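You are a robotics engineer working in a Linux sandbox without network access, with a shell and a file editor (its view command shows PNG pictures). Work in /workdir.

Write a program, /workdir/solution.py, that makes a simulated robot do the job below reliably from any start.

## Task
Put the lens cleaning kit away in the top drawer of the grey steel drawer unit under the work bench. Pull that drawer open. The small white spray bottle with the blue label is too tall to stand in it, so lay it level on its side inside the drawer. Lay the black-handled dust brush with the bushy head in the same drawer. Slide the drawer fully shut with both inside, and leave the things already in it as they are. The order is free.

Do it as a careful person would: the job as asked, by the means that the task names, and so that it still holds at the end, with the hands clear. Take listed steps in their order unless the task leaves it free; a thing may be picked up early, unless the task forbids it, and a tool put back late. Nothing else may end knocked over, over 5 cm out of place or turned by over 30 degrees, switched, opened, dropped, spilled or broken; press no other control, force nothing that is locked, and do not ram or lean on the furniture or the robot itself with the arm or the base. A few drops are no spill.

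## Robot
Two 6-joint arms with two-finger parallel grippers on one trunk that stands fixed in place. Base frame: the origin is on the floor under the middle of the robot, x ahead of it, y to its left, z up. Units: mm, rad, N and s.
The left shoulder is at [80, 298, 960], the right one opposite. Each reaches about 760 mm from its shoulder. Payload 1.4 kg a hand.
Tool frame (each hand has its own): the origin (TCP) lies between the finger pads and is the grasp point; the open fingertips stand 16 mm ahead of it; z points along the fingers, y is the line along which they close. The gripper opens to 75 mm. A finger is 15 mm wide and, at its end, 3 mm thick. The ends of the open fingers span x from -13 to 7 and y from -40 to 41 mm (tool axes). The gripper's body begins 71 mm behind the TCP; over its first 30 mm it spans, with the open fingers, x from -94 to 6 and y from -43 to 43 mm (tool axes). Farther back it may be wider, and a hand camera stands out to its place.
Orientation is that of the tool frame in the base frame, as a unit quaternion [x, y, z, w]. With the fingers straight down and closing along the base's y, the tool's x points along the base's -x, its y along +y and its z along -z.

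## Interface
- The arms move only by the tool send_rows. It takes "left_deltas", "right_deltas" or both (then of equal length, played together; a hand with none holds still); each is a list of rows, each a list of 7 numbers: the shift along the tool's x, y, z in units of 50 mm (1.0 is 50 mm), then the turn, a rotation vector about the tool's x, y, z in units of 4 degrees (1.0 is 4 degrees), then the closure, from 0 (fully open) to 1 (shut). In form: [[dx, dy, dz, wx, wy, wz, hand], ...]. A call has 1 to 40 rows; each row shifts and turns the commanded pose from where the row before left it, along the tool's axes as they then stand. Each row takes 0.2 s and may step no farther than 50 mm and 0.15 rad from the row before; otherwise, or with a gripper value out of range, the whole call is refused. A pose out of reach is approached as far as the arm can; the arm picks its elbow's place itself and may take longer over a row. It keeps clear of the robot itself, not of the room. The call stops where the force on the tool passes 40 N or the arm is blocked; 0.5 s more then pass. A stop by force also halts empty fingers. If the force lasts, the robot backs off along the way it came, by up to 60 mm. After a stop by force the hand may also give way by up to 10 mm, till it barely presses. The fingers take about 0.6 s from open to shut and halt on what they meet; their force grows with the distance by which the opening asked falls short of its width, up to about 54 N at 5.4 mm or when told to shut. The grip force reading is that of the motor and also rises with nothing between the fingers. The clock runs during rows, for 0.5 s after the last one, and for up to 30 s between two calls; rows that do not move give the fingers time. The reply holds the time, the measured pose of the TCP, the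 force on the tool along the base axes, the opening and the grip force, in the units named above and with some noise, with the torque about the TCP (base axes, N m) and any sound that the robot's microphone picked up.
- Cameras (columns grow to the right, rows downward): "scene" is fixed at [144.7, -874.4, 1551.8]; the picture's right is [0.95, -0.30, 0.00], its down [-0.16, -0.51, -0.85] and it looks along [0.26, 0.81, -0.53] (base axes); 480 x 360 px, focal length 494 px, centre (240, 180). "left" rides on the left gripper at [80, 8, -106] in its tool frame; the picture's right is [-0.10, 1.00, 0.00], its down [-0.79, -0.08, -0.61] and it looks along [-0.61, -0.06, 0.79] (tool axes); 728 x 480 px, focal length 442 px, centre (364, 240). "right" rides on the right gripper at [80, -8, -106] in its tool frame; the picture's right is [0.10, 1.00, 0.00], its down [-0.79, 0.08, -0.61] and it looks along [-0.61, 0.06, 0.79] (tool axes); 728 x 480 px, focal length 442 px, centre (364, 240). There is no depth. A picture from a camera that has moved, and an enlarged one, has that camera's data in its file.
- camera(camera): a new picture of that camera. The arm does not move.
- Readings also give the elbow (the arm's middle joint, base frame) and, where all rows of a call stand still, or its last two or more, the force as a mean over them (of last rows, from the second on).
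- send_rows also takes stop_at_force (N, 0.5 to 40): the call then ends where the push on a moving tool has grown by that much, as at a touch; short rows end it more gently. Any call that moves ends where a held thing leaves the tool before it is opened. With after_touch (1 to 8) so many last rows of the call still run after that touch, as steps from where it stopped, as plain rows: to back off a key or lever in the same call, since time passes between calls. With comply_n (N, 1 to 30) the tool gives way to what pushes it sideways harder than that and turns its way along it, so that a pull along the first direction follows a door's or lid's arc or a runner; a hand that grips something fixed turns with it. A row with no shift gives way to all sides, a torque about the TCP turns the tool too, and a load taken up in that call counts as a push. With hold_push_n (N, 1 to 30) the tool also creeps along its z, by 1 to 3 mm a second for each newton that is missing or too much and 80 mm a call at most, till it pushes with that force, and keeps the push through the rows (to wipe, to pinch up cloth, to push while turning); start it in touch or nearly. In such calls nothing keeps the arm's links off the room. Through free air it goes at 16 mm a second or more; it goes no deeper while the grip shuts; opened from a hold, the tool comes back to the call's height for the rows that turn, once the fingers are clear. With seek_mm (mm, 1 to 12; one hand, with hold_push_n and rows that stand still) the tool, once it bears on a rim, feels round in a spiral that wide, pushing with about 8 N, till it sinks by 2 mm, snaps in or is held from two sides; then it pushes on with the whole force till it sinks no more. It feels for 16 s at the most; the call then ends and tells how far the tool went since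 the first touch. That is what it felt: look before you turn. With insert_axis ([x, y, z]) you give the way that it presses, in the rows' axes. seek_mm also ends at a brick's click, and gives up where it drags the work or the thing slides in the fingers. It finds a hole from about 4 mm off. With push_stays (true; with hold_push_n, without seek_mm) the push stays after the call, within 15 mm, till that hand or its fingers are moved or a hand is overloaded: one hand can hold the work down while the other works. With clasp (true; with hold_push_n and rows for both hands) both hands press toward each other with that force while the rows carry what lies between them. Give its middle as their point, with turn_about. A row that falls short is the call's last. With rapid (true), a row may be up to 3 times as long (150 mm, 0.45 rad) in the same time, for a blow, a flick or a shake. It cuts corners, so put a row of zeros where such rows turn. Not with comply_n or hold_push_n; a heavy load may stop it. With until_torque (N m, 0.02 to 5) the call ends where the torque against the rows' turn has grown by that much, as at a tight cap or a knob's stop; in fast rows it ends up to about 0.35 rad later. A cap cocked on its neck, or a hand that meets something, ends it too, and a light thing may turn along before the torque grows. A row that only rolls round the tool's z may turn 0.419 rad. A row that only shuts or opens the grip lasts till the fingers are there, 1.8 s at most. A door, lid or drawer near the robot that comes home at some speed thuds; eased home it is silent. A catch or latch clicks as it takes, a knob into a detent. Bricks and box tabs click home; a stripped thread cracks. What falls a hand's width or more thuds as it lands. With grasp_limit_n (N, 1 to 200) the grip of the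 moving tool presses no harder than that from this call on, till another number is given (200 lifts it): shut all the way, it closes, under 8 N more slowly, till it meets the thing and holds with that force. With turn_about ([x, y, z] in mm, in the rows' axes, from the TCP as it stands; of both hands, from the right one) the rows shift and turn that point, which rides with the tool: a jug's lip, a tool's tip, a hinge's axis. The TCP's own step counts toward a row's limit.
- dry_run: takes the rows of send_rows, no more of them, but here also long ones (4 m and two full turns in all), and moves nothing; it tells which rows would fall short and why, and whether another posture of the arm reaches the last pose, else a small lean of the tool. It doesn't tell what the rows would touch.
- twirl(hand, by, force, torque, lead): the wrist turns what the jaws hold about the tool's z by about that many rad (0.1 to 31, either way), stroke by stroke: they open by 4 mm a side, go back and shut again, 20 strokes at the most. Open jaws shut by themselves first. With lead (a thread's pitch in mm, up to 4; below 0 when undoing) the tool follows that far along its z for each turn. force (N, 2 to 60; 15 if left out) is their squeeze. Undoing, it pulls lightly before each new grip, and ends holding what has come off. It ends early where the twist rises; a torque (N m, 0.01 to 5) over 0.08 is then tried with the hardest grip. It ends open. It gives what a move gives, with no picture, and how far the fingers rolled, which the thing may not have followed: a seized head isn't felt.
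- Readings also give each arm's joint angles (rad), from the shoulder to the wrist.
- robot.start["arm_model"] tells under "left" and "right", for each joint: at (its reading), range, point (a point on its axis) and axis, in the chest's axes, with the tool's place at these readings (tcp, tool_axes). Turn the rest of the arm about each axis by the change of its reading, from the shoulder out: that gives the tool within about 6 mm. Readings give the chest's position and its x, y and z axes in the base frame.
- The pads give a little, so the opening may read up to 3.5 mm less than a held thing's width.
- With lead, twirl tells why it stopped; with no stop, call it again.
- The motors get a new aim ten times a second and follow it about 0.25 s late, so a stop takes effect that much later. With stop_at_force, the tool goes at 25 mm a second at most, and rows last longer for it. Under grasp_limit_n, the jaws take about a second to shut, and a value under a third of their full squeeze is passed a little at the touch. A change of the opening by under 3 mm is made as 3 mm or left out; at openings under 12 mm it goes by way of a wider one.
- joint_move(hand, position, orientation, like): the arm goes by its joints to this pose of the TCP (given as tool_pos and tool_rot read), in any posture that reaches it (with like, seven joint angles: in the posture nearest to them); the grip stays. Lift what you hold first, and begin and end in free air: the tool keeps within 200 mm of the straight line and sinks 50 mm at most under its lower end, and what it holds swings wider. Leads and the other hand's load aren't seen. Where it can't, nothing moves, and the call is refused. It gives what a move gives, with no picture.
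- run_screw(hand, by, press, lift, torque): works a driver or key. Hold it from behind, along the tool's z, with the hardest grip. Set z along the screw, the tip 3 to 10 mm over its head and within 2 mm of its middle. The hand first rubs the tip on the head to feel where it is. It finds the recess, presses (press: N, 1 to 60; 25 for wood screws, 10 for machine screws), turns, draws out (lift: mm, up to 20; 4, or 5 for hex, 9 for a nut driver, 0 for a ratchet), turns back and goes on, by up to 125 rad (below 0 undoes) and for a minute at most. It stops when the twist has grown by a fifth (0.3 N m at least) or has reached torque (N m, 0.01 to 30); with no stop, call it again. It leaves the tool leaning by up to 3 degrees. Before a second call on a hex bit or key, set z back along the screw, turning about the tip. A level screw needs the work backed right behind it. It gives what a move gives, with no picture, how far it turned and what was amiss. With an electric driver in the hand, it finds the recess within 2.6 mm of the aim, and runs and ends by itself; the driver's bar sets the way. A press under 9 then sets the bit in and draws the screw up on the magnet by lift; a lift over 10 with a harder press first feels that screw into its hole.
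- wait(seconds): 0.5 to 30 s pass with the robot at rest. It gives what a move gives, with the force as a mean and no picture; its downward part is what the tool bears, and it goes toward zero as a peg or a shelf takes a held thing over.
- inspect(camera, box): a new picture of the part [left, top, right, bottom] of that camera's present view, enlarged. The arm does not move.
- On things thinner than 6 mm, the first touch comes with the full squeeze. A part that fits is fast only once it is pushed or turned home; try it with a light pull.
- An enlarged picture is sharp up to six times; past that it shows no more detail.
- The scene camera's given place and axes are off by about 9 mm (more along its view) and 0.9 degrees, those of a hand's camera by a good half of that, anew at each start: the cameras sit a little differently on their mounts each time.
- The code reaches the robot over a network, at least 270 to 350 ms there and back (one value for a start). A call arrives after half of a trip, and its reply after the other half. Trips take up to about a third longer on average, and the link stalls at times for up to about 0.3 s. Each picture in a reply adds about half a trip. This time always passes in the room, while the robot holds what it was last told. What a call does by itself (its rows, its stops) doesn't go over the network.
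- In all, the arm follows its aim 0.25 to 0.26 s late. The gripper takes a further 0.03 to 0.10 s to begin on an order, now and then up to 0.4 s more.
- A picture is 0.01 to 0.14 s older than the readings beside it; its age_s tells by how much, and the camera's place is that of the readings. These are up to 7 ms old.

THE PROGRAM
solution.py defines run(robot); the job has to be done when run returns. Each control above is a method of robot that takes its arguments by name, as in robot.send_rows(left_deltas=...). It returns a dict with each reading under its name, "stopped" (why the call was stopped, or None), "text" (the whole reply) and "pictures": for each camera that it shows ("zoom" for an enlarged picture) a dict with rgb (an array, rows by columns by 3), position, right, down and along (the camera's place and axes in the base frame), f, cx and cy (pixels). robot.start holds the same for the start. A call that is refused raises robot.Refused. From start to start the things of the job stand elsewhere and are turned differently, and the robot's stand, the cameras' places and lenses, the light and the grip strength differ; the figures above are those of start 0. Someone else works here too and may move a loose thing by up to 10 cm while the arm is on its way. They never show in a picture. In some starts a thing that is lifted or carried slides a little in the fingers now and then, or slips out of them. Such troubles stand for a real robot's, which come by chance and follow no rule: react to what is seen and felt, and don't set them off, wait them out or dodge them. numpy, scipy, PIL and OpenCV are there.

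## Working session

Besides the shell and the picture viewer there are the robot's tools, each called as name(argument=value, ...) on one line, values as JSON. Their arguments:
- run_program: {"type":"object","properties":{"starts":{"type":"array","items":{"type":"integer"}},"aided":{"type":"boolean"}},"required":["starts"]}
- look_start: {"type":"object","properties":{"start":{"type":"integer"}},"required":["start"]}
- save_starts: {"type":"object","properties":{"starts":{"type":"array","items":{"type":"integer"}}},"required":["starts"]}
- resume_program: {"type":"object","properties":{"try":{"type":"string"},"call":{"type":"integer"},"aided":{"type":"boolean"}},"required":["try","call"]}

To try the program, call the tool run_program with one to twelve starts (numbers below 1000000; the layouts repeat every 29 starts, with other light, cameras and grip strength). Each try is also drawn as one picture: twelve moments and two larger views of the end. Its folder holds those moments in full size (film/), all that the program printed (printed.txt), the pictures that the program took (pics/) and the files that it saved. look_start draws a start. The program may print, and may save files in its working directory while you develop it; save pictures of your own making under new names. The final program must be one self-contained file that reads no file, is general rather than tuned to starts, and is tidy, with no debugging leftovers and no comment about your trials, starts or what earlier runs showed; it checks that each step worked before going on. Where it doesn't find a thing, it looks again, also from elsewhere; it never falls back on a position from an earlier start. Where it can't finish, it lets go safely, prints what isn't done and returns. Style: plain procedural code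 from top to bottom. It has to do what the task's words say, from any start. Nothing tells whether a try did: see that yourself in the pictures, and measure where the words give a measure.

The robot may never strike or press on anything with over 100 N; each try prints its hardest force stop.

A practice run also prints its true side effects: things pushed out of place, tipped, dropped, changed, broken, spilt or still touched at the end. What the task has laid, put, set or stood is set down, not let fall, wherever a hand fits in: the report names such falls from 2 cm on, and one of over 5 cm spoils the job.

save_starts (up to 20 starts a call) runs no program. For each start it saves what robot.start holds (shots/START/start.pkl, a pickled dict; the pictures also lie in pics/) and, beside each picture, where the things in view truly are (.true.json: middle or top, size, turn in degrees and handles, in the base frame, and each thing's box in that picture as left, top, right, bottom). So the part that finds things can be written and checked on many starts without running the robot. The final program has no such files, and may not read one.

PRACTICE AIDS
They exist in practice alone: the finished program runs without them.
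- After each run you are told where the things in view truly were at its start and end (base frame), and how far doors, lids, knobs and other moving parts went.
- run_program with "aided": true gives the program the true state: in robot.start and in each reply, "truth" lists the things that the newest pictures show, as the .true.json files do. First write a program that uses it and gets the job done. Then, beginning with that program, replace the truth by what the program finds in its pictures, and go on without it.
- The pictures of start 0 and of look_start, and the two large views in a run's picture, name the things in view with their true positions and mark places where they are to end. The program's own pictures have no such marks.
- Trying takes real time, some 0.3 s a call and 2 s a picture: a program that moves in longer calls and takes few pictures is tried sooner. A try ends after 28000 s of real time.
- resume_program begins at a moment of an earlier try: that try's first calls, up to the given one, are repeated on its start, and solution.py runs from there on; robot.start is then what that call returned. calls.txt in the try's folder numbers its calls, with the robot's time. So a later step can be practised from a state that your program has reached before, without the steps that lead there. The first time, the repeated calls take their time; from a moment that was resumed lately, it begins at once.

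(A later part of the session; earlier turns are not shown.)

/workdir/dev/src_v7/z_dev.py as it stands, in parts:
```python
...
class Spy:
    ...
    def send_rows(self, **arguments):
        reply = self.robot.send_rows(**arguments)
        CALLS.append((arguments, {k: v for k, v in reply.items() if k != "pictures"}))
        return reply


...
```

run_program(starts=[2926,2903,2905,2907,2917,2919,2925,2914,2901,2902,2908,2911])

```text
start 2926: the program ran to its end; ended at 665 s after 312 calls; force stops 0; side effects: none; picture: runs/039_start2926/film.png
truly, at the start (base frame, mm): top drawer middle [729.0, -12.0, 560.0], slid to 0.0 (shut 0.0, open 380.0); lens cleaner spray middle [731.0, 143.0, 801.0], turned 64.0 degrees; dust brush middle [594.0, -64.0, 756.0], turned 126.0 degrees; lens cleaner pump head middle [731.0, 143.0, 875.0], slid to -0.0 (shut 0.0, open 5.0)
truly, at the end (base frame, mm): top drawer middle [729.0, -12.0, 560.0], slid to -0.0 (shut 0.0, open 380.0)
truly, parts that move: top drawer slides from 0 (shut) to 380 (open) mm: 0 at the start, 0 to 312.8 on the way, -0 at the end; lens cleaner pump head slides from 0 (shut) to 5 (open) mm: -0 at the start, -0 to -0 on the way, -0 at the end; second drawer slides from 0 (shut) to 380 (open) mm: 0 at the start, 0 to 0 on the way, 0 at the end; third drawer slides from 0 (shut) to 380 (open) mm: 0 at the start, 0 to 0 on the way, 0 at the end; red card case lid turns from 0 (shut) to 125 (open) degrees: -0 at the start, -0 to -0 on the way, -0 at the end; right cupboard door turns from 0 (shut) to 128 (open) degrees: 118 at the start, 118 to 118 on the way, 118 at the end; shutter button slides from 0 (shut) to 2 (open) mm: -0 at the start, -0 to -0 on the way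, -0 at the end; camera power dial turns from 0 (shut) to 45 (open) degrees: 0 at the start, 0 to 0 on the way, 0 at the end

start 2903: the program ran to its end; ended at 446 s after 229 calls; force stops 0; side effects: none; picture: runs/039_start2903/film.png
truly, at the start (base frame, mm): top drawer middle [716.0, -249.0, 560.0], slid to 0.0 (shut 0.0, open 380.0); lens cleaner spray middle [675.0, -53.0, 801.0], turned -25.0 degrees; dust brush middle [594.0, -184.0, 756.0], turned -110.0 degrees; lens cleaner pump head middle [675.0, -53.0, 875.0], slid to -0.0 (shut 0.0, open 5.0)
truly, at the end (base frame, mm): top drawer middle [716.0, -249.0, 560.0], slid to 0.2 (shut 0.0, open 380.0)
truly, parts that move: top drawer slides from 0 (shut) to 380 (open) mm: 0 at the start, 0 to 315.3 on the way, 0.2 at the end; lens cleaner pump head slides from 0 (shut) to 5 (open) mm: -0 at the start, -0 to -0 on the way, -0 at the end; second drawer slides from 0 (shut) to 380 (open) mm: 0 at the start, 0 to 0 on the way, 0 at the end; third drawer slides from 0 (shut) to 380 (open) mm: 0 at the start, 0 to 0 on the way, 0 at the end; red card case lid turns from 0 (shut) to 125 (open) degrees: -0 at the start, -0 to -0 on the way, -0 at the end; shutter button slides from 0 (shut) to 2 (open) mm: -0 at the start, -0 to -0 on the way, -0 at the end; right cupboard door turns from 0 (shut) to 128 (open) degrees: 118 at the start, 118 to 118 on the way, 118 at the end; cupboard wing latch turns from 0 (shut) to 90 (open) degrees: 90 at the start, 90 to 90 on the way, 90 at the end

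start 2905: the program ran to its end; ended at 618 s after 306 calls; force stops 0; side effects: none; picture: runs/039_start2905/film.png
truly, at the start (base frame, mm): top drawer middle [767.0, 42.0, 560.0], slid to 0.0 (shut 0.0, open 380.0); lens cleaner spray middle [550.0, 83.0, 801.0], turned 58.0 degrees; dust brush middle [730.0, -103.0, 756.0], turned -81.0 degrees; lens cleaner pump head middle [550.0, 83.0, 875.0], slid to -0.0 (shut 0.0, open 5.0)
truly, at the end (base frame, mm): top drawer middle [767.0, 42.0, 560.0], slid to 0.1 (shut 0.0, open 380.0)
truly, parts that move: top drawer slides from 0 (shut) to 380 (open) mm: 0 at the start, 0 to 314.1 on the way, 0.1 at the end; lens cleaner pump head slides from 0 (shut) to 5 (open) mm: -0 at the start, -0 to -0 on the way, -0 at the end; second drawer slides from 0 (shut) to 380 (open) mm: 0 at the start, 0 to 0 on the way, 0 at the end; third drawer slides from 0 (shut) to 380 (open) mm: 0 at the start, 0 to 0 on the way, 0 at the end; red card case lid turns from 0 (shut) to 125 (open) degrees: -0 at the start, -0 to -0 on the way, -0 at the end; shutter button slides from 0 (shut) to 2 (open) mm: -0 at the start, -0 to -0 on the way, -0 at the end; camera battery door turns from 0 (shut) to 120 (open) degrees: 0 at the start, 0 to 0 on the way, 0 at the end; camera power dial turns from 0 (shut) to 45 (open) degrees: 0 at the start, 0 to 0 on the way, 0 at the end

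start 2907: the program ran to its end; ended at 571 s after 277 calls; force stops 0; side effects: none; picture: runs/039_start2907/film.png
truly, at the start (base frame, mm): top drawer middle [664.0, 212.0, 560.0], slid to 0.0 (shut 0.0, open 380.0); lens cleaner spray middle [572.0, 259.0, 801.0], turned 147.0 degrees; dust brush middle [655.0, 93.0, 756.0], turned 142.0 degrees; ultra-wide lens front cap middle [287.0, 694.0, 799.0], turned -72.0 degrees; ultra-wide lens focus ring middle [287.0, 694.0, 787.0], turned to 0.0 degrees (shut 0.0, open 120.0); ultra-wide lens middle [287.0, 694.0, 771.0], turned -72.0 degrees; ultra-wide lens aperture ring middle [287.0, 694.0, 760.0], turned to 0.0 degrees (shut 0.0, open 51.0); rear lens cap middle [287.0, 694.0, 747.0], turned -72.0 degrees; wide-angle lens focus ring middle [194.0, 797.0, 804.0], turned to 0.0 degrees (shut 0.0, open 120.0); wide-angle lens middle [194.0, 797.0, 792.0], turned -27.0 degrees; reportage lens focus ring middle [306.0, 808.0, 799.0], turned to 0.0 degrees (shut 0.0, open 120.0); reportage lens middle [306.0, 808.0, 786.0], turned -39.0 degrees; rear lens cap middle [194.0, 797.0, 747.0], turned -27.0 degrees; right cupboard door middle [641.0, 532.0, 990.0], turned to 118.0 degrees (shut 0.0, open 128.0); rear lens cap middle [306.0, 808.0, 747.0], turned -39.0 degrees; lens cleaner pump head middle [572.0, 259.0, 875.0], slid to -0.0 (shut 0.0, open 5.0)
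truly, at the end (base frame, mm): top drawer middle [664.0, 212.0, 560.0], slid to 0.1 (shut 0.0, open 380.0); lens cleaner spray middle [652.0, 147.0, 563.0], turned -138.0 degrees; dust brush middle [675.0, 209.0, 551.0], turned 129.0 degrees; ultra-wide lens front cap middle [287.0, 694.0, 799.0], turned -72.0 degrees; ultra-wide lens focus ring middle [287.0, 694.0, 787.0], turned to 0.0 degrees (shut 0.0, open 120.0); reportage lens focus ring middle [306.0, 808.0, 799.0], turned to 0.0 degrees (shut 0.0, open 120.0); ultra-wide lens middle [287.0, 694.0, 771.0], turned -72.0 degrees; reportage lens middle [306.0, 808.0, 786.0], turned -39.0 degrees; wide-angle lens focus ring middle [194.0, 797.0, 804.0], turned to 0.0 degrees (shut 0.0, open 120.0); right cupboard door middle [641.0, 532.0, 990.0], turned to 118.0 degrees (shut 0.0, open 128.0); wide-angle lens middle [194.0, 797.0, 792.0], turned -27.0 degrees; ultra-wide lens aperture ring middle [287.0, 694.0, 760.0], turned to 0.0 degrees (shut 0.0, open 51.0); rear lens cap middle [287.0, 694.0, 747.0], turned -72.0 degrees; rear lens cap middle [306.0, 808.0, 747.0], turned -39.0 degrees
truly, parts that move: top drawer slides from 0 (shut) to 380 (open) mm: 0 at the start, 0 to 312.6 on the way, 0.1 at the end; ultra-wide lens focus ring turns from 0 (shut) to 120 (open) degrees: 0 at the start, 0 to 0 on the way, 0 at the end; ultra-wide lens aperture ring turns from 0 (shut) to 51 (open) degrees: 0 at the start, 0 to 0 on the way, 0 at the end; wide-angle lens focus ring turns from 0 (shut) to 120 (open) degrees: 0 at the start, 0 to 0 on the way, 0 at the end; reportage lens focus ring turns from 0 (shut) to 120 (open) degrees: 0 at the start, 0 to 0 on the way, 0 at the end; right cupboard door turns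 from 0 (shut) to 128 (open) degrees: 118 at the start, 118 to 118 on the way, 118 at the end; lens cleaner pump head slides from 0 (shut) to 5 (open) mm: -0 at the start, -0 to -0 on the way, -0 at the end; second drawer slides from 0 (shut) to 380 (open) mm: 0 at the start, 0 to 0 on the way, 0 at the end

start 2917: the program ran to its end; ended at 544 s after 254 calls; force stops 0; side effects: none; picture: runs/039_start2917/film.png
truly, at the start (base frame, mm): top drawer middle [745.0, -30.0, 560.0], slid to 0.0 (shut 0.0, open 380.0); lens cleaner spray middle [581.0, 70.0, 801.0], turned 135.0 degrees; dust brush middle [634.0, -287.0, 756.0], turned 132.0 degrees; lens cleaner pump head middle [581.0, 70.0, 875.0], slid to -0.0 (shut 0.0, open 5.0)
truly, at the end (base frame, mm): top drawer middle [745.0, -30.0, 560.0], slid to -0.0 (shut 0.0, open 380.0)
truly, parts that move: top drawer slides from 0 (shut) to 380 (open) mm: 0 at the start, 0 to 309.8 on the way, -0 at the end; lens cleaner pump head slides from 0 (shut) to 5 (open) mm: -0 at the start, -0 to -0 on the way, -0 at the end; cupboard wing latch turns from 0 (shut) to 90 (open) degrees: 90 at the start, 90 to 90 on the way, 90 at the end; second drawer slides from 0 (shut) to 380 (open) mm: 0 at the start, 0 to 0 on the way, 0 at the end; third drawer slides from 0 (shut) to 380 (open) mm: 0 at the start, 0 to 0 on the way, 0 at the end; red card case lid turns from 0 (shut) to 125 (open) degrees: -0 at the start, -0 to -0 on the way, -0 at the end; camera battery door turns from 0 (shut) to 120 (open) degrees: 0 at the start, 0 to 0 on the way, 0 at the end; shutter button slides from 0 (shut) to 2 (open) mm: -0 at the start, -0 to -0 on the way, -0 at the end

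start 2919: the program ran to its end; ended at 450 s after 221 calls; force stops 0; side effects: none; picture: runs/039_start2919/film.png
truly, at the start (base frame, mm): top drawer middle [712.0, 279.0, 560.0], slid to 0.0 (shut 0.0, open 380.0); lens cleaner spray middle [579.0, 182.0, 801.0], turned 159.0 degrees; dust brush middle [701.0, 22.0, 756.0], turned 99.0 degrees; ultra-wide lens front cap middle [332.0, 759.0, 799.0], turned -72.0 degrees; ultra-wide lens focus ring middle [332.0, 759.0, 787.0], turned to 0.0 degrees (shut 0.0, open 120.0); ultra-wide lens middle [332.0, 759.0, 771.0], turned -72.0 degrees; ultra-wide lens aperture ring middle [332.0, 759.0, 760.0], turned to 0.0 degrees (shut 0.0, open 51.0); rear lens cap middle [332.0, 759.0, 747.0], turned -72.0 degrees; wide-angle lens front cap middle [239.0, 861.0, 841.0], turned -27.0 degrees; wide-angle lens focus ring middle [239.0, 861.0, 804.0], turned to 0.0 degrees (shut 0.0, open 120.0); wide-angle lens middle [239.0, 861.0, 792.0], turned -27.0 degrees; rear lens cap middle [239.0, 861.0, 747.0], turned -27.0 degrees; lens cleaner pump head middle [579.0, 182.0, 875.0], slid to -0.0 (shut 0.0, open 5.0); right cupboard door middle [688.0, 599.0, 990.0], turned to 118.0 degrees (shut 0.0, open 128.0)
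truly, at the end (base frame, mm): top drawer middle [711.0, 278.0, 560.0], slid to 0.8 (shut 0.0, open 380.0); lens cleaner spray middle [685.0, 270.0, 563.0], turned -115.0 degrees; dust brush middle [654.0, 204.0, 558.0], turned 131.0 degrees
truly, parts that move: top drawer slides from 0 (shut) to 380 (open) mm: 0 at the start, 0 to 314 on the way, 0.8 at the end; ultra-wide lens focus ring turns from 0 (shut) to 120 (open) degrees: 0 at the start, 0 to 0 on the way, 0 at the end; ultra-wide lens aperture ring turns from 0 (shut) to 51 (open) degrees: 0 at the start, 0 to 0 on the way, 0 at the end; wide-angle lens focus ring turns from 0 (shut) to 120 (open) degrees: 0 at the start, 0 to 0 on the way, 0 at the end; lens cleaner pump head slides from 0 (shut) to 5 (open) mm: -0 at the start, -0 to -0 on the way, -0 at the end; right cupboard door turns from 0 (shut) to 128 (open) degrees: 118 at the start, 118 to 118 on the way, 118 at the end; second drawer slides from 0 (shut) to 380 (open) mm: 0 at the start, 0 to 0 on the way, 0 at the end; third drawer slides from 0 (shut) to 380 (open) mm: 0 at the start, 0 to 0 on the way, 0 at the end

start 2925: the program ran to its end; ended at 641 s after 318 calls; force stops 0; side effects: none; picture: runs/039_start2925/film.png
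truly, at the start (base frame, mm): top drawer middle [748.0, 23.0, 560.0], slid to 0.0 (shut 0.0, open 380.0); lens cleaner spray middle [594.0, 128.0, 801.0], turned 91.0 degrees; dust brush middle [594.0, -79.0, 756.0], turned -127.0 degrees; lens cleaner pump head middle [594.0, 128.0, 875.0], slid to -0.0 (shut 0.0, open 5.0)
truly, at the end (base frame, mm): top drawer middle [748.0, 23.0, 560.0], slid to 0.3 (shut 0.0, open 380.0); lens cleaner spray middle [733.0, 10.0, 563.0], turned -135.0 degrees; dust brush middle [745.0, 117.0, 558.0], turned 135.0 degrees
truly, parts that move: top drawer slides from 0 (shut) to 380 (open) mm: 0 at the start, 0 to 316 on the way, 0.3 at the end; lens cleaner pump head slides from 0 (shut) to 5 (open) mm: -0 at the start, -0 to -0 on the way, -0 at the end; cupboard wing latch turns from 0 (shut) to 90 (open) degrees: 90 at the start, 90 to 90 on the way, 90 at the end; second drawer slides from 0 (shut) to 380 (open) mm: 0 at the start, 0 to 0 on the way, 0 at the end; third drawer slides from 0 (shut) to 380 (open) mm: 0 at the start, 0 to 0 on the way, 0 at the end; red card case lid turns from 0 (shut) to 125 (open) degrees: -0 at the start, -0 to -0 on the way, -0 at the end; camera power dial turns from 0 (shut) to 45 (open) degrees: 0 at the start, 0 to 0 on the way, 0 at the end; shutter button slides from 0 (shut) to 2 (open) mm: -0 at the start, -0 to -0 on the way, -0 at the end

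start 2914: the program ran to its end; ended at 462 s after 210 calls; force stops 0; side effects: none; picture: runs/039_start2914/film.png
truly, at the start (base frame, mm): top drawer middle [646.0, 194.0, 560.0], slid to 0.0 (shut 0.0, open 380.0); lens cleaner spray middle [495.0, 203.0, 801.0], turned -31.0 degrees; dust brush middle [581.0, 82.0, 756.0], turned -66.0 degrees; lens cleaner pump head middle [495.0, 203.0, 875.0], slid to -0.0 (shut 0.0, open 5.0); camera battery middle [646.0, 314.0, 750.0], turned -28.0 degrees; right cupboard door middle [631.0, 515.0, 990.0], turned to 118.0 degrees (shut 0.0, open 128.0); small lens hood middle [749.0, 212.0, 757.0], turned -38.0 degrees; red card case lid middle [714.0, 369.0, 754.0], turned to -0.0 degrees (shut 0.0, open 125.0)
truly, at the end (base frame, mm): top drawer middle [646.0, 194.0, 560.0], slid to 0.0 (shut 0.0, open 380.0); lens cleaner spray middle [639.0, 166.0, 563.0], turned -161.0 degrees; dust brush middle [546.0, 169.0, 559.0], turned -49.0 degrees
truly, parts that move: top drawer slides from 0 (shut) to 380 (open) mm: 0 at the start, 0 to 276.3 on the way, 0 at the end; lens cleaner pump head slides from 0 (shut) to 5 (open) mm: -0 at the start, -0 to -0 on the way, -0 at the end; right cupboard door turns from 0 (shut) to 128 (open) degrees: 118 at the start, 118 to 118 on the way, 118 at the end; red card case lid turns from 0 (shut) to 125 (open) degrees: -0 at the start, -0 to -0 on the way, -0 at the end; second drawer slides from 0 (shut) to 380 (open) mm: 0 at the start, 0 to 0 on the way, 0 at the end; third drawer slides from 0 (shut) to 380 (open) mm: 0 at the start, 0 to 0 on the way, 0 at the end; camera power dial turns from 0 (shut) to 45 (open) degrees: 0 at the start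, 0 to 0 on the way, 0 at the end; shutter button slides from 0 (shut) to 2 (open) mm: -0 at the start, -0 to -0 on the way, -0 at the end

start 2901: the program ran to its end; ended at 515 s after 248 calls; force stops 0; side effects: none; picture: runs/039_start2901/film.png
truly, at the start (base frame, mm): top drawer middle [758.0, 8.0, 560.0], slid to 0.0 (shut 0.0, open 380.0); lens cleaner spray middle [689.0, 18.0, 801.0], turned -176.0 degrees; dust brush middle [644.0, -147.0, 756.0], turned 103.0 degrees; lens cleaner pump head middle [689.0, 18.0, 875.0], slid to -0.0 (shut 0.0, open 5.0)
truly, at the end (base frame, mm): top drawer middle [758.0, 8.0, 560.0], slid to 0.0 (shut 0.0, open 380.0)
truly, parts that move: top drawer slides from 0 (shut) to 380 (open) mm: 0 at the start, 0 to 316.8 on the way, 0 at the end; lens cleaner pump head slides from 0 (shut) to 5 (open) mm: -0 at the start, -0 to -0 on the way, -0 at the end; second drawer slides from 0 (shut) to 380 (open) mm: 0 at the start, 0 to 0 on the way, 0 at the end; third drawer slides from 0 (shut) to 380 (open) mm: 0 at the start, 0 to 0 on the way, 0 at the end; red card case lid turns from 0 (shut) to 125 (open) degrees: -0 at the start, -0 to -0 on the way, -0 at the end; right cupboard door turns from 0 (shut) to 128 (open) degrees: 118 at the start, 118 to 118 on the way, 118 at the end; shutter button slides from 0 (shut) to 2 (open) mm: -0 at the start, -0 to -0 on the way, -0 at the end; camera battery door turns from 0 (shut) to 120 (open) degrees: 0 at the start, 0 to 0 on the way, 0 at the end

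start 2902: the program ran to its end; ended at 536 s after 265 calls; force stops 0; side effects: none; picture: runs/039_start2902/film.png
truly, at the start (base frame, mm): top drawer middle [700.0, 200.0, 560.0], slid to 0.0 (shut 0.0, open 380.0); lens cleaner spray middle [554.0, 121.0, 801.0], turned -35.0 degrees; dust brush middle [693.0, 94.0, 756.0], turned 62.0 degrees; ultra-wide lens front cap middle [331.0, 689.0, 799.0], turned -73.0 degrees; ultra-wide lens focus ring middle [331.0, 689.0, 787.0], turned to 0.0 degrees (shut 0.0, open 120.0); ultra-wide lens middle [331.0, 689.0, 771.0], turned -73.0 degrees; ultra-wide lens aperture ring middle [331.0, 689.0, 760.0], turned to 0.0 degrees (shut 0.0, open 51.0); reportage lens focus ring middle [353.0, 803.0, 799.0], turned to 0.0 degrees (shut 0.0, open 120.0); wide-angle lens middle [241.0, 793.0, 792.0], turned -28.0 degrees; reportage lens middle [353.0, 803.0, 786.0], turned -40.0 degrees; rear lens cap middle [353.0, 803.0, 747.0], turned -40.0 degrees; right cupboard door middle [683.0, 521.0, 990.0], turned to 118.0 degrees (shut 0.0, open 128.0); lens cleaner pump head middle [554.0, 121.0, 875.0], slid to -0.0 (shut 0.0, open 5.0)
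truly, at the end (base frame, mm): top drawer middle [700.0, 200.0, 560.0], slid to 0.3 (shut 0.0, open 380.0); lens cleaner spray middle [684.0, 168.0, 563.0], turned -161.0 degrees; dust brush middle [606.0, 256.0, 558.0], turned 90.0 degrees
truly, parts that move: top drawer slides from 0 (shut) to 380 (open) mm: 0 at the start, 0 to 313.7 on the way, 0.3 at the end; ultra-wide lens focus ring turns from 0 (shut) to 120 (open) degrees: 0 at the start, 0 to 0 on the way, 0 at the end; ultra-wide lens aperture ring turns from 0 (shut) to 51 (open) degrees: 0 at the start, 0 to 0 on the way, 0 at the end; reportage lens focus ring turns from 0 (shut) to 120 (open) degrees: 0 at the start, 0 to 0 on the way, 0 at the end; right cupboard door turns from 0 (shut) to 128 (open) degrees: 118 at the start, 118 to 118 on the way, 118 at the end; lens cleaner pump head slides from 0 (shut) to 5 (open) mm: -0 at the start, -0 to -0 on the way, -0 at the end; second drawer slides from 0 (shut) to 380 (open) mm: 0 at the start, 0 to 0 on the way, 0 at the end; third drawer slides from 0 (shut) to 380 (open) mm: 0 at the start, 0 to 0 on the way, 0 at the end

start 2908: the program ran to its end; ended at 519 s after 273 calls; force stops 0; side effects: none; picture: runs/039_start2908/film.png
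truly, at the start (base frame, mm): top drawer middle [651.0, 284.0, 560.0], slid to 0.0 (shut 0.0, open 380.0); lens cleaner spray middle [611.0, 254.0, 801.0], turned -1.0 degrees; dust brush middle [702.0, -6.0, 756.0], turned -53.0 degrees; lens cleaner pump head middle [611.0, 254.0, 875.0], slid to -0.0 (shut 0.0, open 5.0); camera battery middle [647.0, 403.0, 750.0], turned -26.0 degrees; cupboard wing latch middle [587.0, 470.0, 1172.0], turned to 90.0 degrees (shut 0.0, open 90.0)
truly, at the end (base frame, mm): top drawer middle [651.0, 283.0, 560.0], slid to 0.2 (shut 0.0, open 380.0); dust brush middle [624.0, 210.0, 555.0], turned -28.0 degrees; ultra-wide lens focus ring middle [269.0, 762.0, 787.0], turned to 0.0 degrees (shut 0.0, open 120.0); ultra-wide lens middle [269.0, 762.0, 771.0], turned -71.0 degrees; ultra-wide lens aperture ring middle [269.0, 762.0, 760.0], turned to 0.0 degrees (shut 0.0, open 51.0); rear lens cap middle [269.0, 762.0, 747.0], turned -71.0 degrees
truly, parts that move: top drawer slides from 0 (shut) to 380 (open) mm: 0 at the start, 0 to 314 on the way, 0.2 at the end; lens cleaner pump head slides from 0 (shut) to 5 (open) mm: -0 at the start, -0 to -0 on the way, -0 at the end; cupboard wing latch turns from 0 (shut) to 90 (open) degrees: 90 at the start, 90 to 90 on the way, 90 at the end; right cupboard door turns from 0 (shut) to 128 (open) degrees: 118 at the start, 118 to 118 on the way, 118 at the end; reportage lens focus ring turns from 0 (shut) to 120 (open) degrees: 0 at the start, 0 to 0 on the way, 0 at the end; second drawer slides from 0 (shut) to 380 (open) mm: 0 at the start, 0 to 0 on the way, 0 at the end; wide-angle lens focus ring turns from 0 (shut) to 120 (open) degrees: 0 at the start, 0 to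 0 on the way, 0 at the end; third drawer slides from 0 (shut) to 380 (open) mm: 0 at the start, 0 to 0 on the way, 0 at the end

start 2911: the program ran to its end; ended at 759 s after 393 calls; force stops 0; side effects: none; picture: runs/039_start2911/film.png
truly, at the start (base frame, mm): top drawer middle [791.0, 83.0, 560.0], slid to 0.0 (shut 0.0, open 380.0); lens cleaner spray middle [721.0, 224.0, 801.0], turned 89.0 degrees; dust brush middle [694.0, 33.0, 756.0], turned -178.0 degrees; lens cleaner pump head middle [721.0, 224.0, 875.0], slid to -0.0 (shut 0.0, open 5.0)
truly, at the end (base frame, mm): top drawer middle [791.0, 83.0, 560.0], slid to 0.0 (shut 0.0, open 380.0)
truly, parts that move: top drawer slides from 0 (shut) to 380 (open) mm: 0 at the start, 0 to 320 on the way, 0 at the end; lens cleaner pump head slides from 0 (shut) to 5 (open) mm: -0 at the start, -0 to -0 on the way, -0 at the end; second drawer slides from 0 (shut) to 380 (open) mm: 0 at the start, 0 to 0 on the way, 0 at the end; third drawer slides from 0 (shut) to 380 (open) mm: 0 at the start, 0 to 0 on the way, 0 at the end; red card case lid turns from 0 (shut) to 125 (open) degrees: -0 at the start, -0 to -0 on the way, -0 at the end; right cupboard door turns from 0 (shut) to 128 (open) degrees: 118 at the start, 118 to 118 on the way, 118 at the end; shutter button slides from 0 (shut) to 2 (open) mm: -0 at the start, -0 to -0 on the way, -0 at the end; camera power dial turns from 0 (shut) to 45 (open) degrees: 0 at the start, 0 to 0 on the way, 0 at the end
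Putting the dust brush away: the dust brush isn't between the fingers.
Putting the dust brush away: the dust brush isn't between the fingers.
Putting the dust brush away: the dust brush isn't between the fingers.
```

```bash
cd /workdir && cp solution.py dev/final_v8.py && rm -rf dev/src_v8 && cp -r src dev/src_v8 && cat dev/sheet.py && python3 dev/sheet.py 039 && grep -n "camera\|joint_move" runs/039_start2911/calls.txt | awk '{printf "%s:%s:%s ", $1,$2,substr($4,1,1)}' | sed -E 's/[0-9]+:([0-9]+:)/\1/g'; ls runs/039_start2911/pics/*.png | xargs -n1 basename | tr '\n' ' '
```

```text
import glob,sys,cv2,json,numpy as np
# the picture after the last close-up of the brush = the check of the brush in the drawer
ims=[]
for d in sorted(glob.glob(f'/workdir/runs/{sys.argv[1]}_*')):
    calls=[l.split()[-1] for l in open(d+'/calls.txt') if l.strip() and l.split()[0].isdigit()]
    cams=[i for i,c in enumerate(calls) if c=='camera']
    P=[p for p in sorted(glob.glob(d+'/pics/*.png')) if '/000_' not in p];assert len(P)==len(cams)
    k=max(j for j,i in enumerate(cams[:-1]) if calls[i+1]=='send_rows')+1
    im=cv2.imread(P[k]);im=cv2.resize((255*(im/255)**0.75).astype(np.uint8),(500,330));cv2.putText(im,d.split('start')[1],(5,25),0,0.9,(0,0,255),2);ims.append(im)
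while len(ims)%4: ims.append(ims[0]*0)
cv2.imwrite('/workdir/dev/a.png',np.vstack([np.hstack(ims[i:i+4]) for i in range(0,len(ims),4)]))
1:3.5:j 3:6.9:c 4:8.8:j 6:13.5:c 7:15.4:j 9:18.5:c 10:20.4:j 13:31.9:c 14:33.6:j 16:40.8:j 18:43.3:c 19:45.3:j 21:48.9:c 22:50.9:j 24:57.9:c 25:59.9:j 27:65.4:c 28:67.2:j 30:77.4:j 42:104.2:j 46:110.3:j 48:115.0:c 49:116.4:j 60:134.5:j 64:140.7:j 66:145.6:c 67:147.5:j 69:153.2:c 70:155.3:j 72:159.6:c 73:161.2:j 75:167.1:c 76:169.1:j 78:172.8:c 79:176.0:j 81:178.9:c 82:182.2:j 84:189.3:j 86:192.7:c 87:194.7:j 90:202.5:c 99:215.6:j 103:220.8:j 123:256.7:j 131:269.2:j 133:271.7:c 134:275.1:j 136:281.6:c 137:283.9:j 140:290.9:c 154:309.8:j 165:322.0:j 172:333.1:j 174:338.0:c 175:340.4:j 178:346.9:c 192:366.0:j 196:371.8:j 201:379.3:j 203:383.8:c 204:386.3:j 206:392.4:c 207:395.8:j 209:402.9:j 211:406.7:c 212:409.1:j 215:418.2:c 229:436.8:j 233:442.7:j 238:450.3:j 240:454.6:c 241:457.1:j 243:463.9:c 244:467.3:j 246:474.9:j 248:478.4:c 249:480.8:j 252:487.5:c 266:506.5:j 269:510.3:j 273:527.0:j 278:534.7:j 280:543.5:c 281:546.0:j 283:552.5:c 284:555.9:j 286:563.3:j 288:566.8:c 289:569.2:j 292:576.6:c 306:595.7:j 309:599.6:j 328:633.2:j 336:645.7:j 338:650.6:c 339:653.3:j 350:676.2:j 354:682.5:j 356:686.1:c 357:687.5:j 384:731.5:j 388:737.1:j 390:746.5:c 391:747.9:j 000_left.png 000_right.png 000_scene.png 004_left.png 008_left.png 011_left.png 017_left.png 023_right.png 027_right.png 032_right.png 036_right.png 063_left.png 085_left.png 088_right.png 092_left.png 096_left.png 099_right.png 103_right.png 109_left.png 114_left.png 162_left.png 165_left.png 170_left.png 206_left.png 211_left.png 237_left.png 241_right.png 246_left.png 251_left.png 278_left.png 281_right.png 286_left.png 291_left.png 321_left.png 324_right.png 330_left.png 334_left.png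 382_left.png 401_left.png 437_left.png 
```

View /workdir/dev/a.png

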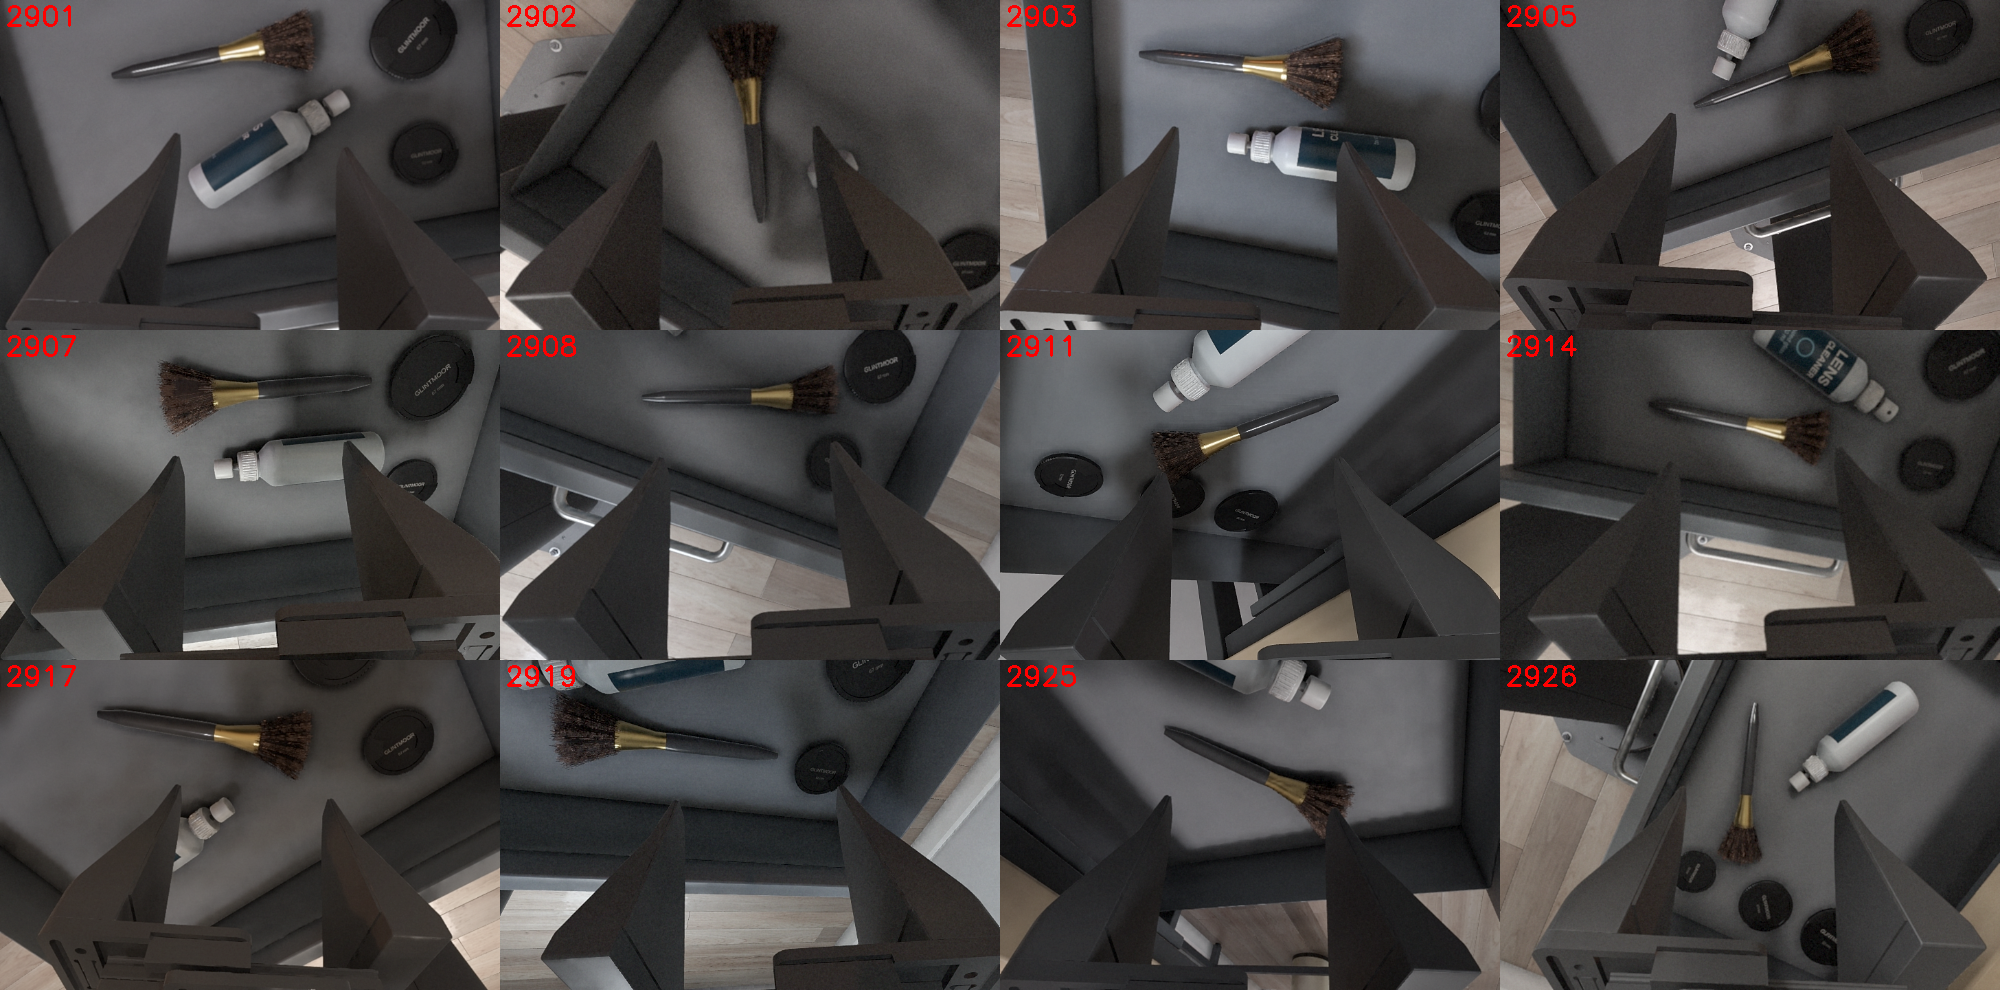

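```bash
cd /workdir && cat > dev/stub.py <<'E'
def run(robot):
    s = robot.start
    for h in ("left",):
        print(h, s[h+"_joint angles"], s[h+"_tool_pos"], s[h+"_tool_rot"], s[h+"_wrist_force"], s[h+"_grip_width"], s[h+"_gripper_force"])
    print(s["stopped"])
    robot.camera(camera="left")
E
cp dev/stub.py solution.py; python3 - <<'E'
import cv2,numpy as np
d='/workdir/runs/039_start2911/pics/'
ims=[]
for n in '170_left 211_left 251_left 291_left 321_left 334_left'.split():
    im=cv2.resize(cv2.imread(d+n+'.png'),(500,330));cv2.putText(im,n,(5,25),0,0.9,(0,0,255),2);ims.append(im)
cv2.imwrite('/workdir/dev/a.png',np.vstack([np.hstack(ims[i:i+3]) for i in (0,3)]))
E
```

```text
(no output)
```

View /workdir/dev/a.png

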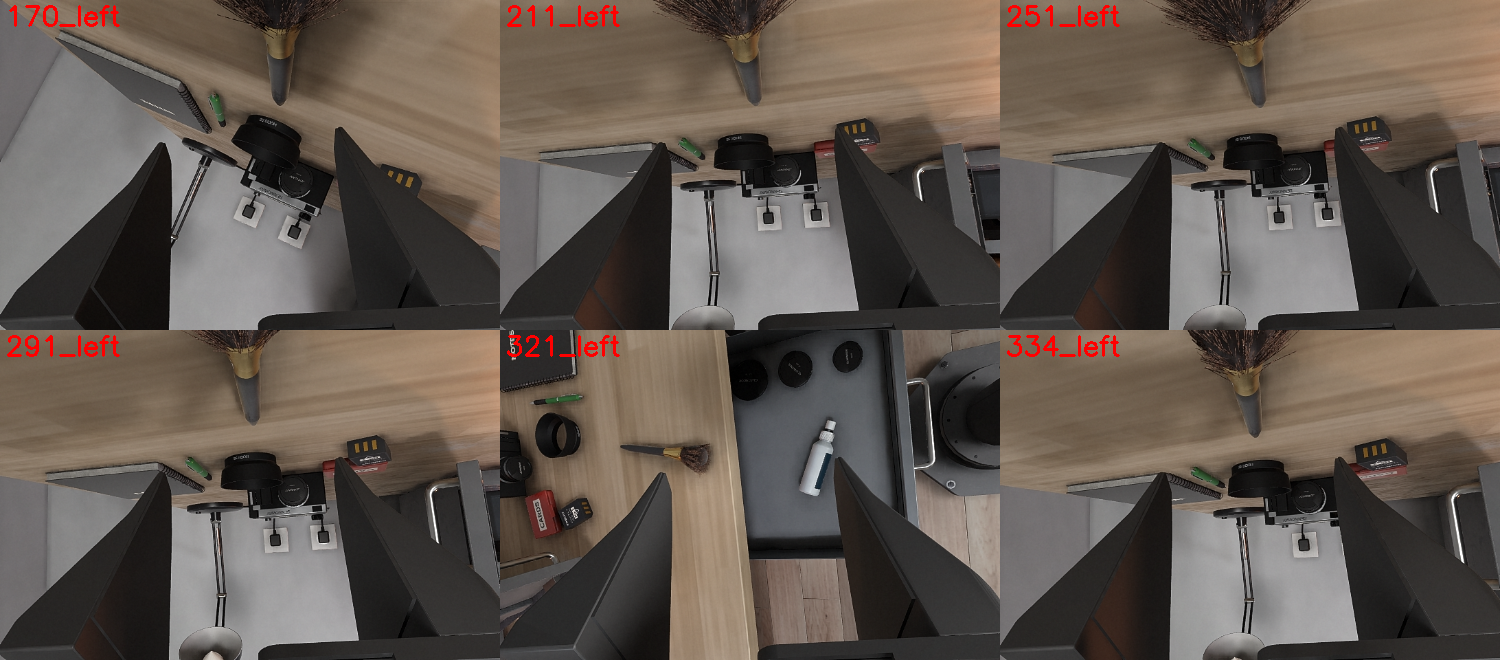

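resume_program(try="039_start2911", call=192)

```text
start 2911: the program ran to its end; ended at 367 s after 1 calls; force stops 0; side effects: brush is still touched; picture: runs/040_start2911/film.png
truly, at the start (base frame, mm): top drawer middle [791.0, 83.0, 560.0], slid to 0.0 (shut 0.0, open 380.0); lens cleaner spray middle [721.0, 224.0, 801.0], turned 89.0 degrees; dust brush middle [694.0, 33.0, 756.0], turned -178.0 degrees; lens cleaner pump head middle [721.0, 224.0, 875.0], slid to -0.0 (shut 0.0, open 5.0)
truly, at the end (base frame, mm): top drawer middle [471.0, 69.0, 560.0], slid to 320.0 (shut 0.0, open 380.0); lens cleaner spray middle [443.0, 110.0, 563.0], turned -21.0 degrees; drawers drawer4 top [494.0, 70.0, 544.0], turned -87.0 degrees; dust brush middle [652.0, 65.0, 756.0], turned 177.0 degrees; small lens hood middle [881.0, 32.0, 757.0], turned -77.0 degrees; camera battery middle [866.0, 176.0, 750.0], turned -67.0 degrees; large spare cap middle [580.0, -76.0, 548.0], turned -7.0 degrees; pen middle [899.0, -40.0, 745.0], turned -3.0 degrees; lens cleaner pump head middle [417.0, 41.0, 563.0], slid to -0.0 (shut 0.0, open 5.0); medium spare cap middle [480.0, -81.0, 548.0], turned -47.0 degrees; red card case lid middle [953.0, 175.0, 754.0], turned to -0.0 degrees (shut 0.0, open 125.0); red card case middle [954.0, 175.0, 746.0], turned -77.0 degrees; camera lens cap middle [976.0, 83.0, 772.0], turned -87.0 degrees; second drawer middle [790.0, 83.0, 453.0], slid to 0.0 (shut 0.0, open 380.0); gear log book middle [944.0, -150.0, 746.0], turned -91.0 degrees; small spare cap middle [380.0, -85.0, 548.0], turned -87.0 degrees
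truly, parts that move: top drawer slides from 0 (shut) to 380 (open) mm: 0 at the start, 0 to 320 on the way, 320 at the end; lens cleaner pump head slides from 0 (shut) to 5 (open) mm: -0 at the start, -0 to -0 on the way, -0 at the end; second drawer slides from 0 (shut) to 380 (open) mm: 0 at the start, 0 to 0 on the way, 0 at the end; third drawer slides from 0 (shut) to 380 (open) mm: 0 at the start, 0 to 0 on the way, 0 at the end; right cupboard door turns from 0 (shut) to 128 (open) degrees: 118 at the start, 118 to 118 on the way, 118 at the end; camera battery door turns from 0 (shut) to 120 (open) degrees: 0 at the start, 0 to 0 on the way, 0 at the end; red card case lid turns from 0 (shut) to 125 (open) degrees: -0 at the start, -0 to -0 on the way, -0 at the end
left [0.428, 1.234, 0.0, 0.934, 0.215, 1.836, 0.288] [654.0, 63.5, 757.9] [0.016, 0.922, -0.014, 0.387] [1.2, -0.5, -1.3] 13.2 26.7
None
```

resume_program(try="039_start2911", call=194)

```text
start 2911: the program ran to its end; ended at 370 s after 1 calls; force stops 0; side effects: dust brush was let fall 3 cm into its place; picture: runs/041_start2911/film.png
truly, at the start (base frame, mm): top drawer middle [791.0, 83.0, 560.0], slid to 0.0 (shut 0.0, open 380.0); lens cleaner spray middle [721.0, 224.0, 801.0], turned 89.0 degrees; dust brush middle [694.0, 33.0, 756.0], turned -178.0 degrees; lens cleaner pump head middle [721.0, 224.0, 875.0], slid to -0.0 (shut 0.0, open 5.0)
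truly, at the end (base frame, mm): top drawer middle [471.0, 69.0, 560.0], slid to 320.0 (shut 0.0, open 380.0); lens cleaner spray middle [443.0, 110.0, 563.0], turned -21.0 degrees; drawers drawer4 top [494.0, 70.0, 544.0], turned -87.0 degrees; dust brush middle [661.0, 65.0, 756.0], turned 177.0 degrees; small lens hood middle [881.0, 32.0, 757.0], turned -77.0 degrees; camera battery middle [866.0, 176.0, 750.0], turned -67.0 degrees; pen middle [899.0, -40.0, 745.0], turned -3.0 degrees; large spare cap middle [580.0, -76.0, 548.0], turned -7.0 degrees; red card case lid middle [953.0, 175.0, 754.0], turned to -0.0 degrees (shut 0.0, open 125.0); camera lens cap middle [976.0, 83.0, 772.0], turned -87.0 degrees; red card case middle [954.0, 175.0, 746.0], turned -77.0 degrees; lens cleaner pump head middle [417.0, 41.0, 563.0], slid to -0.0 (shut 0.0, open 5.0); medium spare cap middle [480.0, -81.0, 548.0], turned -47.0 degrees; gear log book middle [944.0, -150.0, 746.0], turned -91.0 degrees; second drawer middle [790.0, 83.0, 453.0], slid to 0.0 (shut 0.0, open 380.0); compact camera middle [1019.0, 83.0, 775.0], turned -87.0 degrees
truly, parts that move: top drawer slides from 0 (shut) to 380 (open) mm: 0 at the start, 0 to 320 on the way, 320 at the end; lens cleaner pump head slides from 0 (shut) to 5 (open) mm: -0 at the start, -0 to -0 on the way, -0 at the end; red card case lid turns from 0 (shut) to 125 (open) degrees: -0 at the start, -0 to -0 on the way, -0 at the end; second drawer slides from 0 (shut) to 380 (open) mm: 0 at the start, 0 to 0 on the way, 0 at the end
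left [0.431, 1.168, 0.0, 0.915, 0.297, 1.838, 0.288] [654.0, 61.8, 794.7] [0.016, 0.921, -0.014, 0.388] [5.4, -2.1, -0.8] 0.0 46.1
stopped in row 4 (left hand): the held thing left the tool; the commanded pose is now the measured one
```

```bash
cd /workdir && python3 - <<'E'
import cv2,numpy as np,glob
ims=[]
for r in ('040','041'):
    d=f'/workdir/runs/{r}_start2911/'
    ims.append(cv2.resize(cv2.imread(sorted(glob.glob(d+'pics/*left.png'))[-1]),(600,396)))
    f=cv2.imread(sorted(glob.glob(d+'film/*.png'))[-1]);h,w=f.shape[:2]
    ims.append(cv2.resize(f[h//5:h*7//10,w*3//10:w*8//10],(600,396),interpolation=cv2.INTER_CUBIC))
cv2.imwrite('/workdir/dev/a.png',np.vstack([np.hstack(ims[i:i+2]) for i in (0,2)]))
E
```

```text
(no output)
```

View /workdir/dev/a.png

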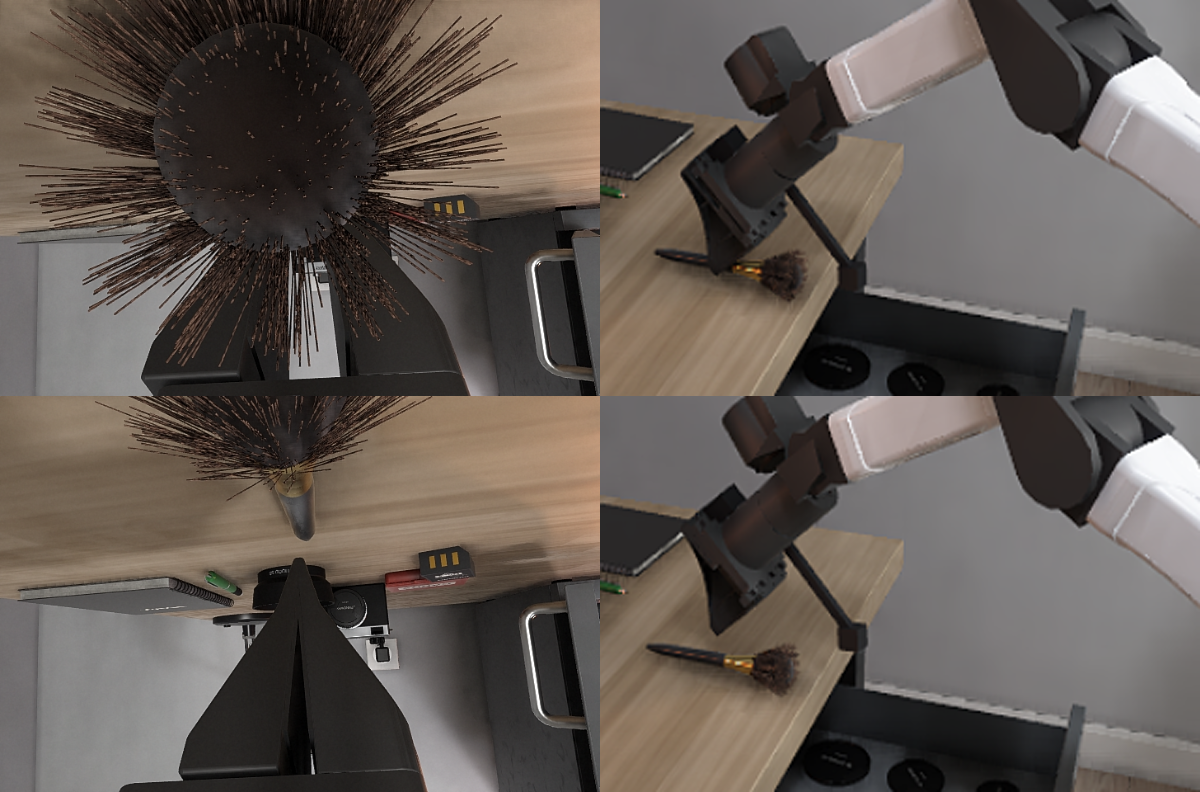

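```bash
cd /workdir && cat > solution.py <<'E'
import numpy as np
from scipy.spatial.transform import Rotation
def run(robot):
    s = robot.start
    def show(s, tag):
        c = robot.camera(camera="scene")
        t = [t for t in c["truth"] if t["name"] == "dust brush"]
        print(tag, s["time_s"], s["left_tool_pos"], s["left_grip_width"], s["left_gripper_force"], [(x["centre"], x.get("tilt")) for x in t], (s["stopped"] or "")[30:60])
    show(s, "start")
    R = Rotation.from_quat(s["left_tool_rot"]).as_matrix()
    for k in range(8):
        row = list(R.T @ [0, 0, 4] / 50) + [0, 0, 0, 1]
        show(robot.send_rows(left_deltas=[row] * 2), "up")
E
```

```text
(no output)
```

resume_program(try="039_start2911", call=229, aided=true)

```text
start 2911: the program ran to its end; ended at 451 s after 17 calls; force stops 0; side effects: brush is still touched; picture: runs/042_start2911/film.png
truly, at the start (base frame, mm): top drawer middle [791.0, 83.0, 560.0], slid to 0.0 (shut 0.0, open 380.0); lens cleaner spray middle [721.0, 224.0, 801.0], turned 89.0 degrees; dust brush middle [694.0, 33.0, 756.0], turned -178.0 degrees; lens cleaner pump head middle [721.0, 224.0, 875.0], slid to -0.0 (shut 0.0, open 5.0)
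truly, at the end (base frame, mm): top drawer middle [471.0, 69.0, 560.0], slid to 320.0 (shut 0.0, open 380.0); lens cleaner spray middle [443.0, 110.0, 563.0], turned -21.0 degrees; drawers drawer4 top [494.0, 70.0, 544.0], turned -87.0 degrees; dust brush middle [650.0, 63.0, 803.0], turned 175.0 degrees; small lens hood middle [881.0, 32.0, 757.0], turned -77.0 degrees; camera battery middle [866.0, 176.0, 750.0], turned -67.0 degrees; pen middle [899.0, -40.0, 745.0], turned -3.0 degrees; large spare cap middle [580.0, -76.0, 548.0], turned -7.0 degrees; red card case lid middle [953.0, 175.0, 754.0], turned to -0.0 degrees (shut 0.0, open 125.0); camera lens cap middle [976.0, 83.0, 772.0], turned -87.0 degrees; red card case middle [954.0, 175.0, 746.0], turned -77.0 degrees; lens cleaner pump head middle [417.0, 41.0, 563.0], slid to -0.0 (shut 0.0, open 5.0); medium spare cap middle [480.0, -81.0, 548.0], turned -47.0 degrees; gear log book middle [944.0, -150.0, 746.0], turned -91.0 degrees; second drawer middle [790.0, 83.0, 453.0], slid to 0.0 (shut 0.0, open 380.0); compact camera middle [1019.0, 83.0, 775.0], turned -87.0 degrees
truly, parts that move: top drawer slides from 0 (shut) to 380 (open) mm: 0 at the start, 0 to 320 on the way, 320 at the end; lens cleaner pump head slides from 0 (shut) to 5 (open) mm: -0 at the start, -0 to -0 on the way, -0 at the end; red card case lid turns from 0 (shut) to 125 (open) degrees: -0 at the start, -0 to -0 on the way, -0 at the end; second drawer slides from 0 (shut) to 380 (open) mm: 0 at the start, 0 to 0 on the way, 0 at the end; right cupboard door turns from 0 (shut) to 128 (open) degrees: 118 at the start, 118 to 118 on the way, 118 at the end
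start 436.8 [654.6, 59.4, 757.8] 13.2 28.1 [([654.0, 61.0, 756.0], 1)] 
up 438.5 [654.4, 59.1, 758.2] 13.2 28.1 [([654.0, 61.0, 756.0], 1)] 
up 440.1 [652.2, 60.2, 760.9] 13.2 28.0 [([652.0, 62.0, 758.0], 1)] 
up 441.8 [651.1, 61.0, 767.5] 13.2 28.3 [([651.0, 63.0, 764.0], 1)] 
up 443.5 [650.2, 61.1, 774.5] 13.2 27.8 [([650.0, 63.0, 772.0], 2)] 
up 445.2 [648.8, 61.9, 779.2] 13.2 27.3 [([648.0, 64.0, 776.0], 2)] 
up 446.9 [650.1, 61.1, 789.6] 13.2 28.2 [([650.0, 63.0, 786.0], 2)] 
up 448.5 [649.3, 61.3, 796.7] 13.2 27.6 [([649.0, 63.0, 794.0], 2)] 
up 450.2 [650.5, 61.1, 806.0] 13.2 27.8 [([650.0, 63.0, 803.0], 2)]
```

```bash
cd /workdir && python3 - <<'E'
s=open('solution.py').read()
s=s[:s.index('    for k in range(8)')]+'''    for dz, n in ((4,2),(4,2),(4,2),(4,2),(4,2),(4,2),(4,2),(4,2),(-9,4),(9,4),(-9,4),(15,4),(-15,3),(25,3)):
        row = list(R.T @ [0, 0, dz] / 50) + [0, 0, 0, 1]
        r = robot.send_rows(left_deltas=[row] * n)
        if dz != 4: show(r, dz)
'''
open('solution.py','w').write(s)
E
sed -n '229,233p;266,273p;306,311p' runs/039_start2911/calls.txt | tr '\n' ';'
```

```text
229 436.8 s joint_move;230 438.0 s send_rows;231 440.2 s send_rows;232 441.6 s send_rows;233 442.7 s joint_move;266 506.5 s joint_move;267 507.7 s send_rows;268 509.3 s send_rows;269 510.3 s joint_move;270 519.4 s send_rows;271 524.6 s send_rows;272 526.0 s send_rows;273 527.0 s joint_move;306 595.7 s joint_move;307 596.9 s send_rows;308 598.5 s send_rows;309 599.6 s joint_move;310 609.3 s send_rows;311 613.2 s send_rows;
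```

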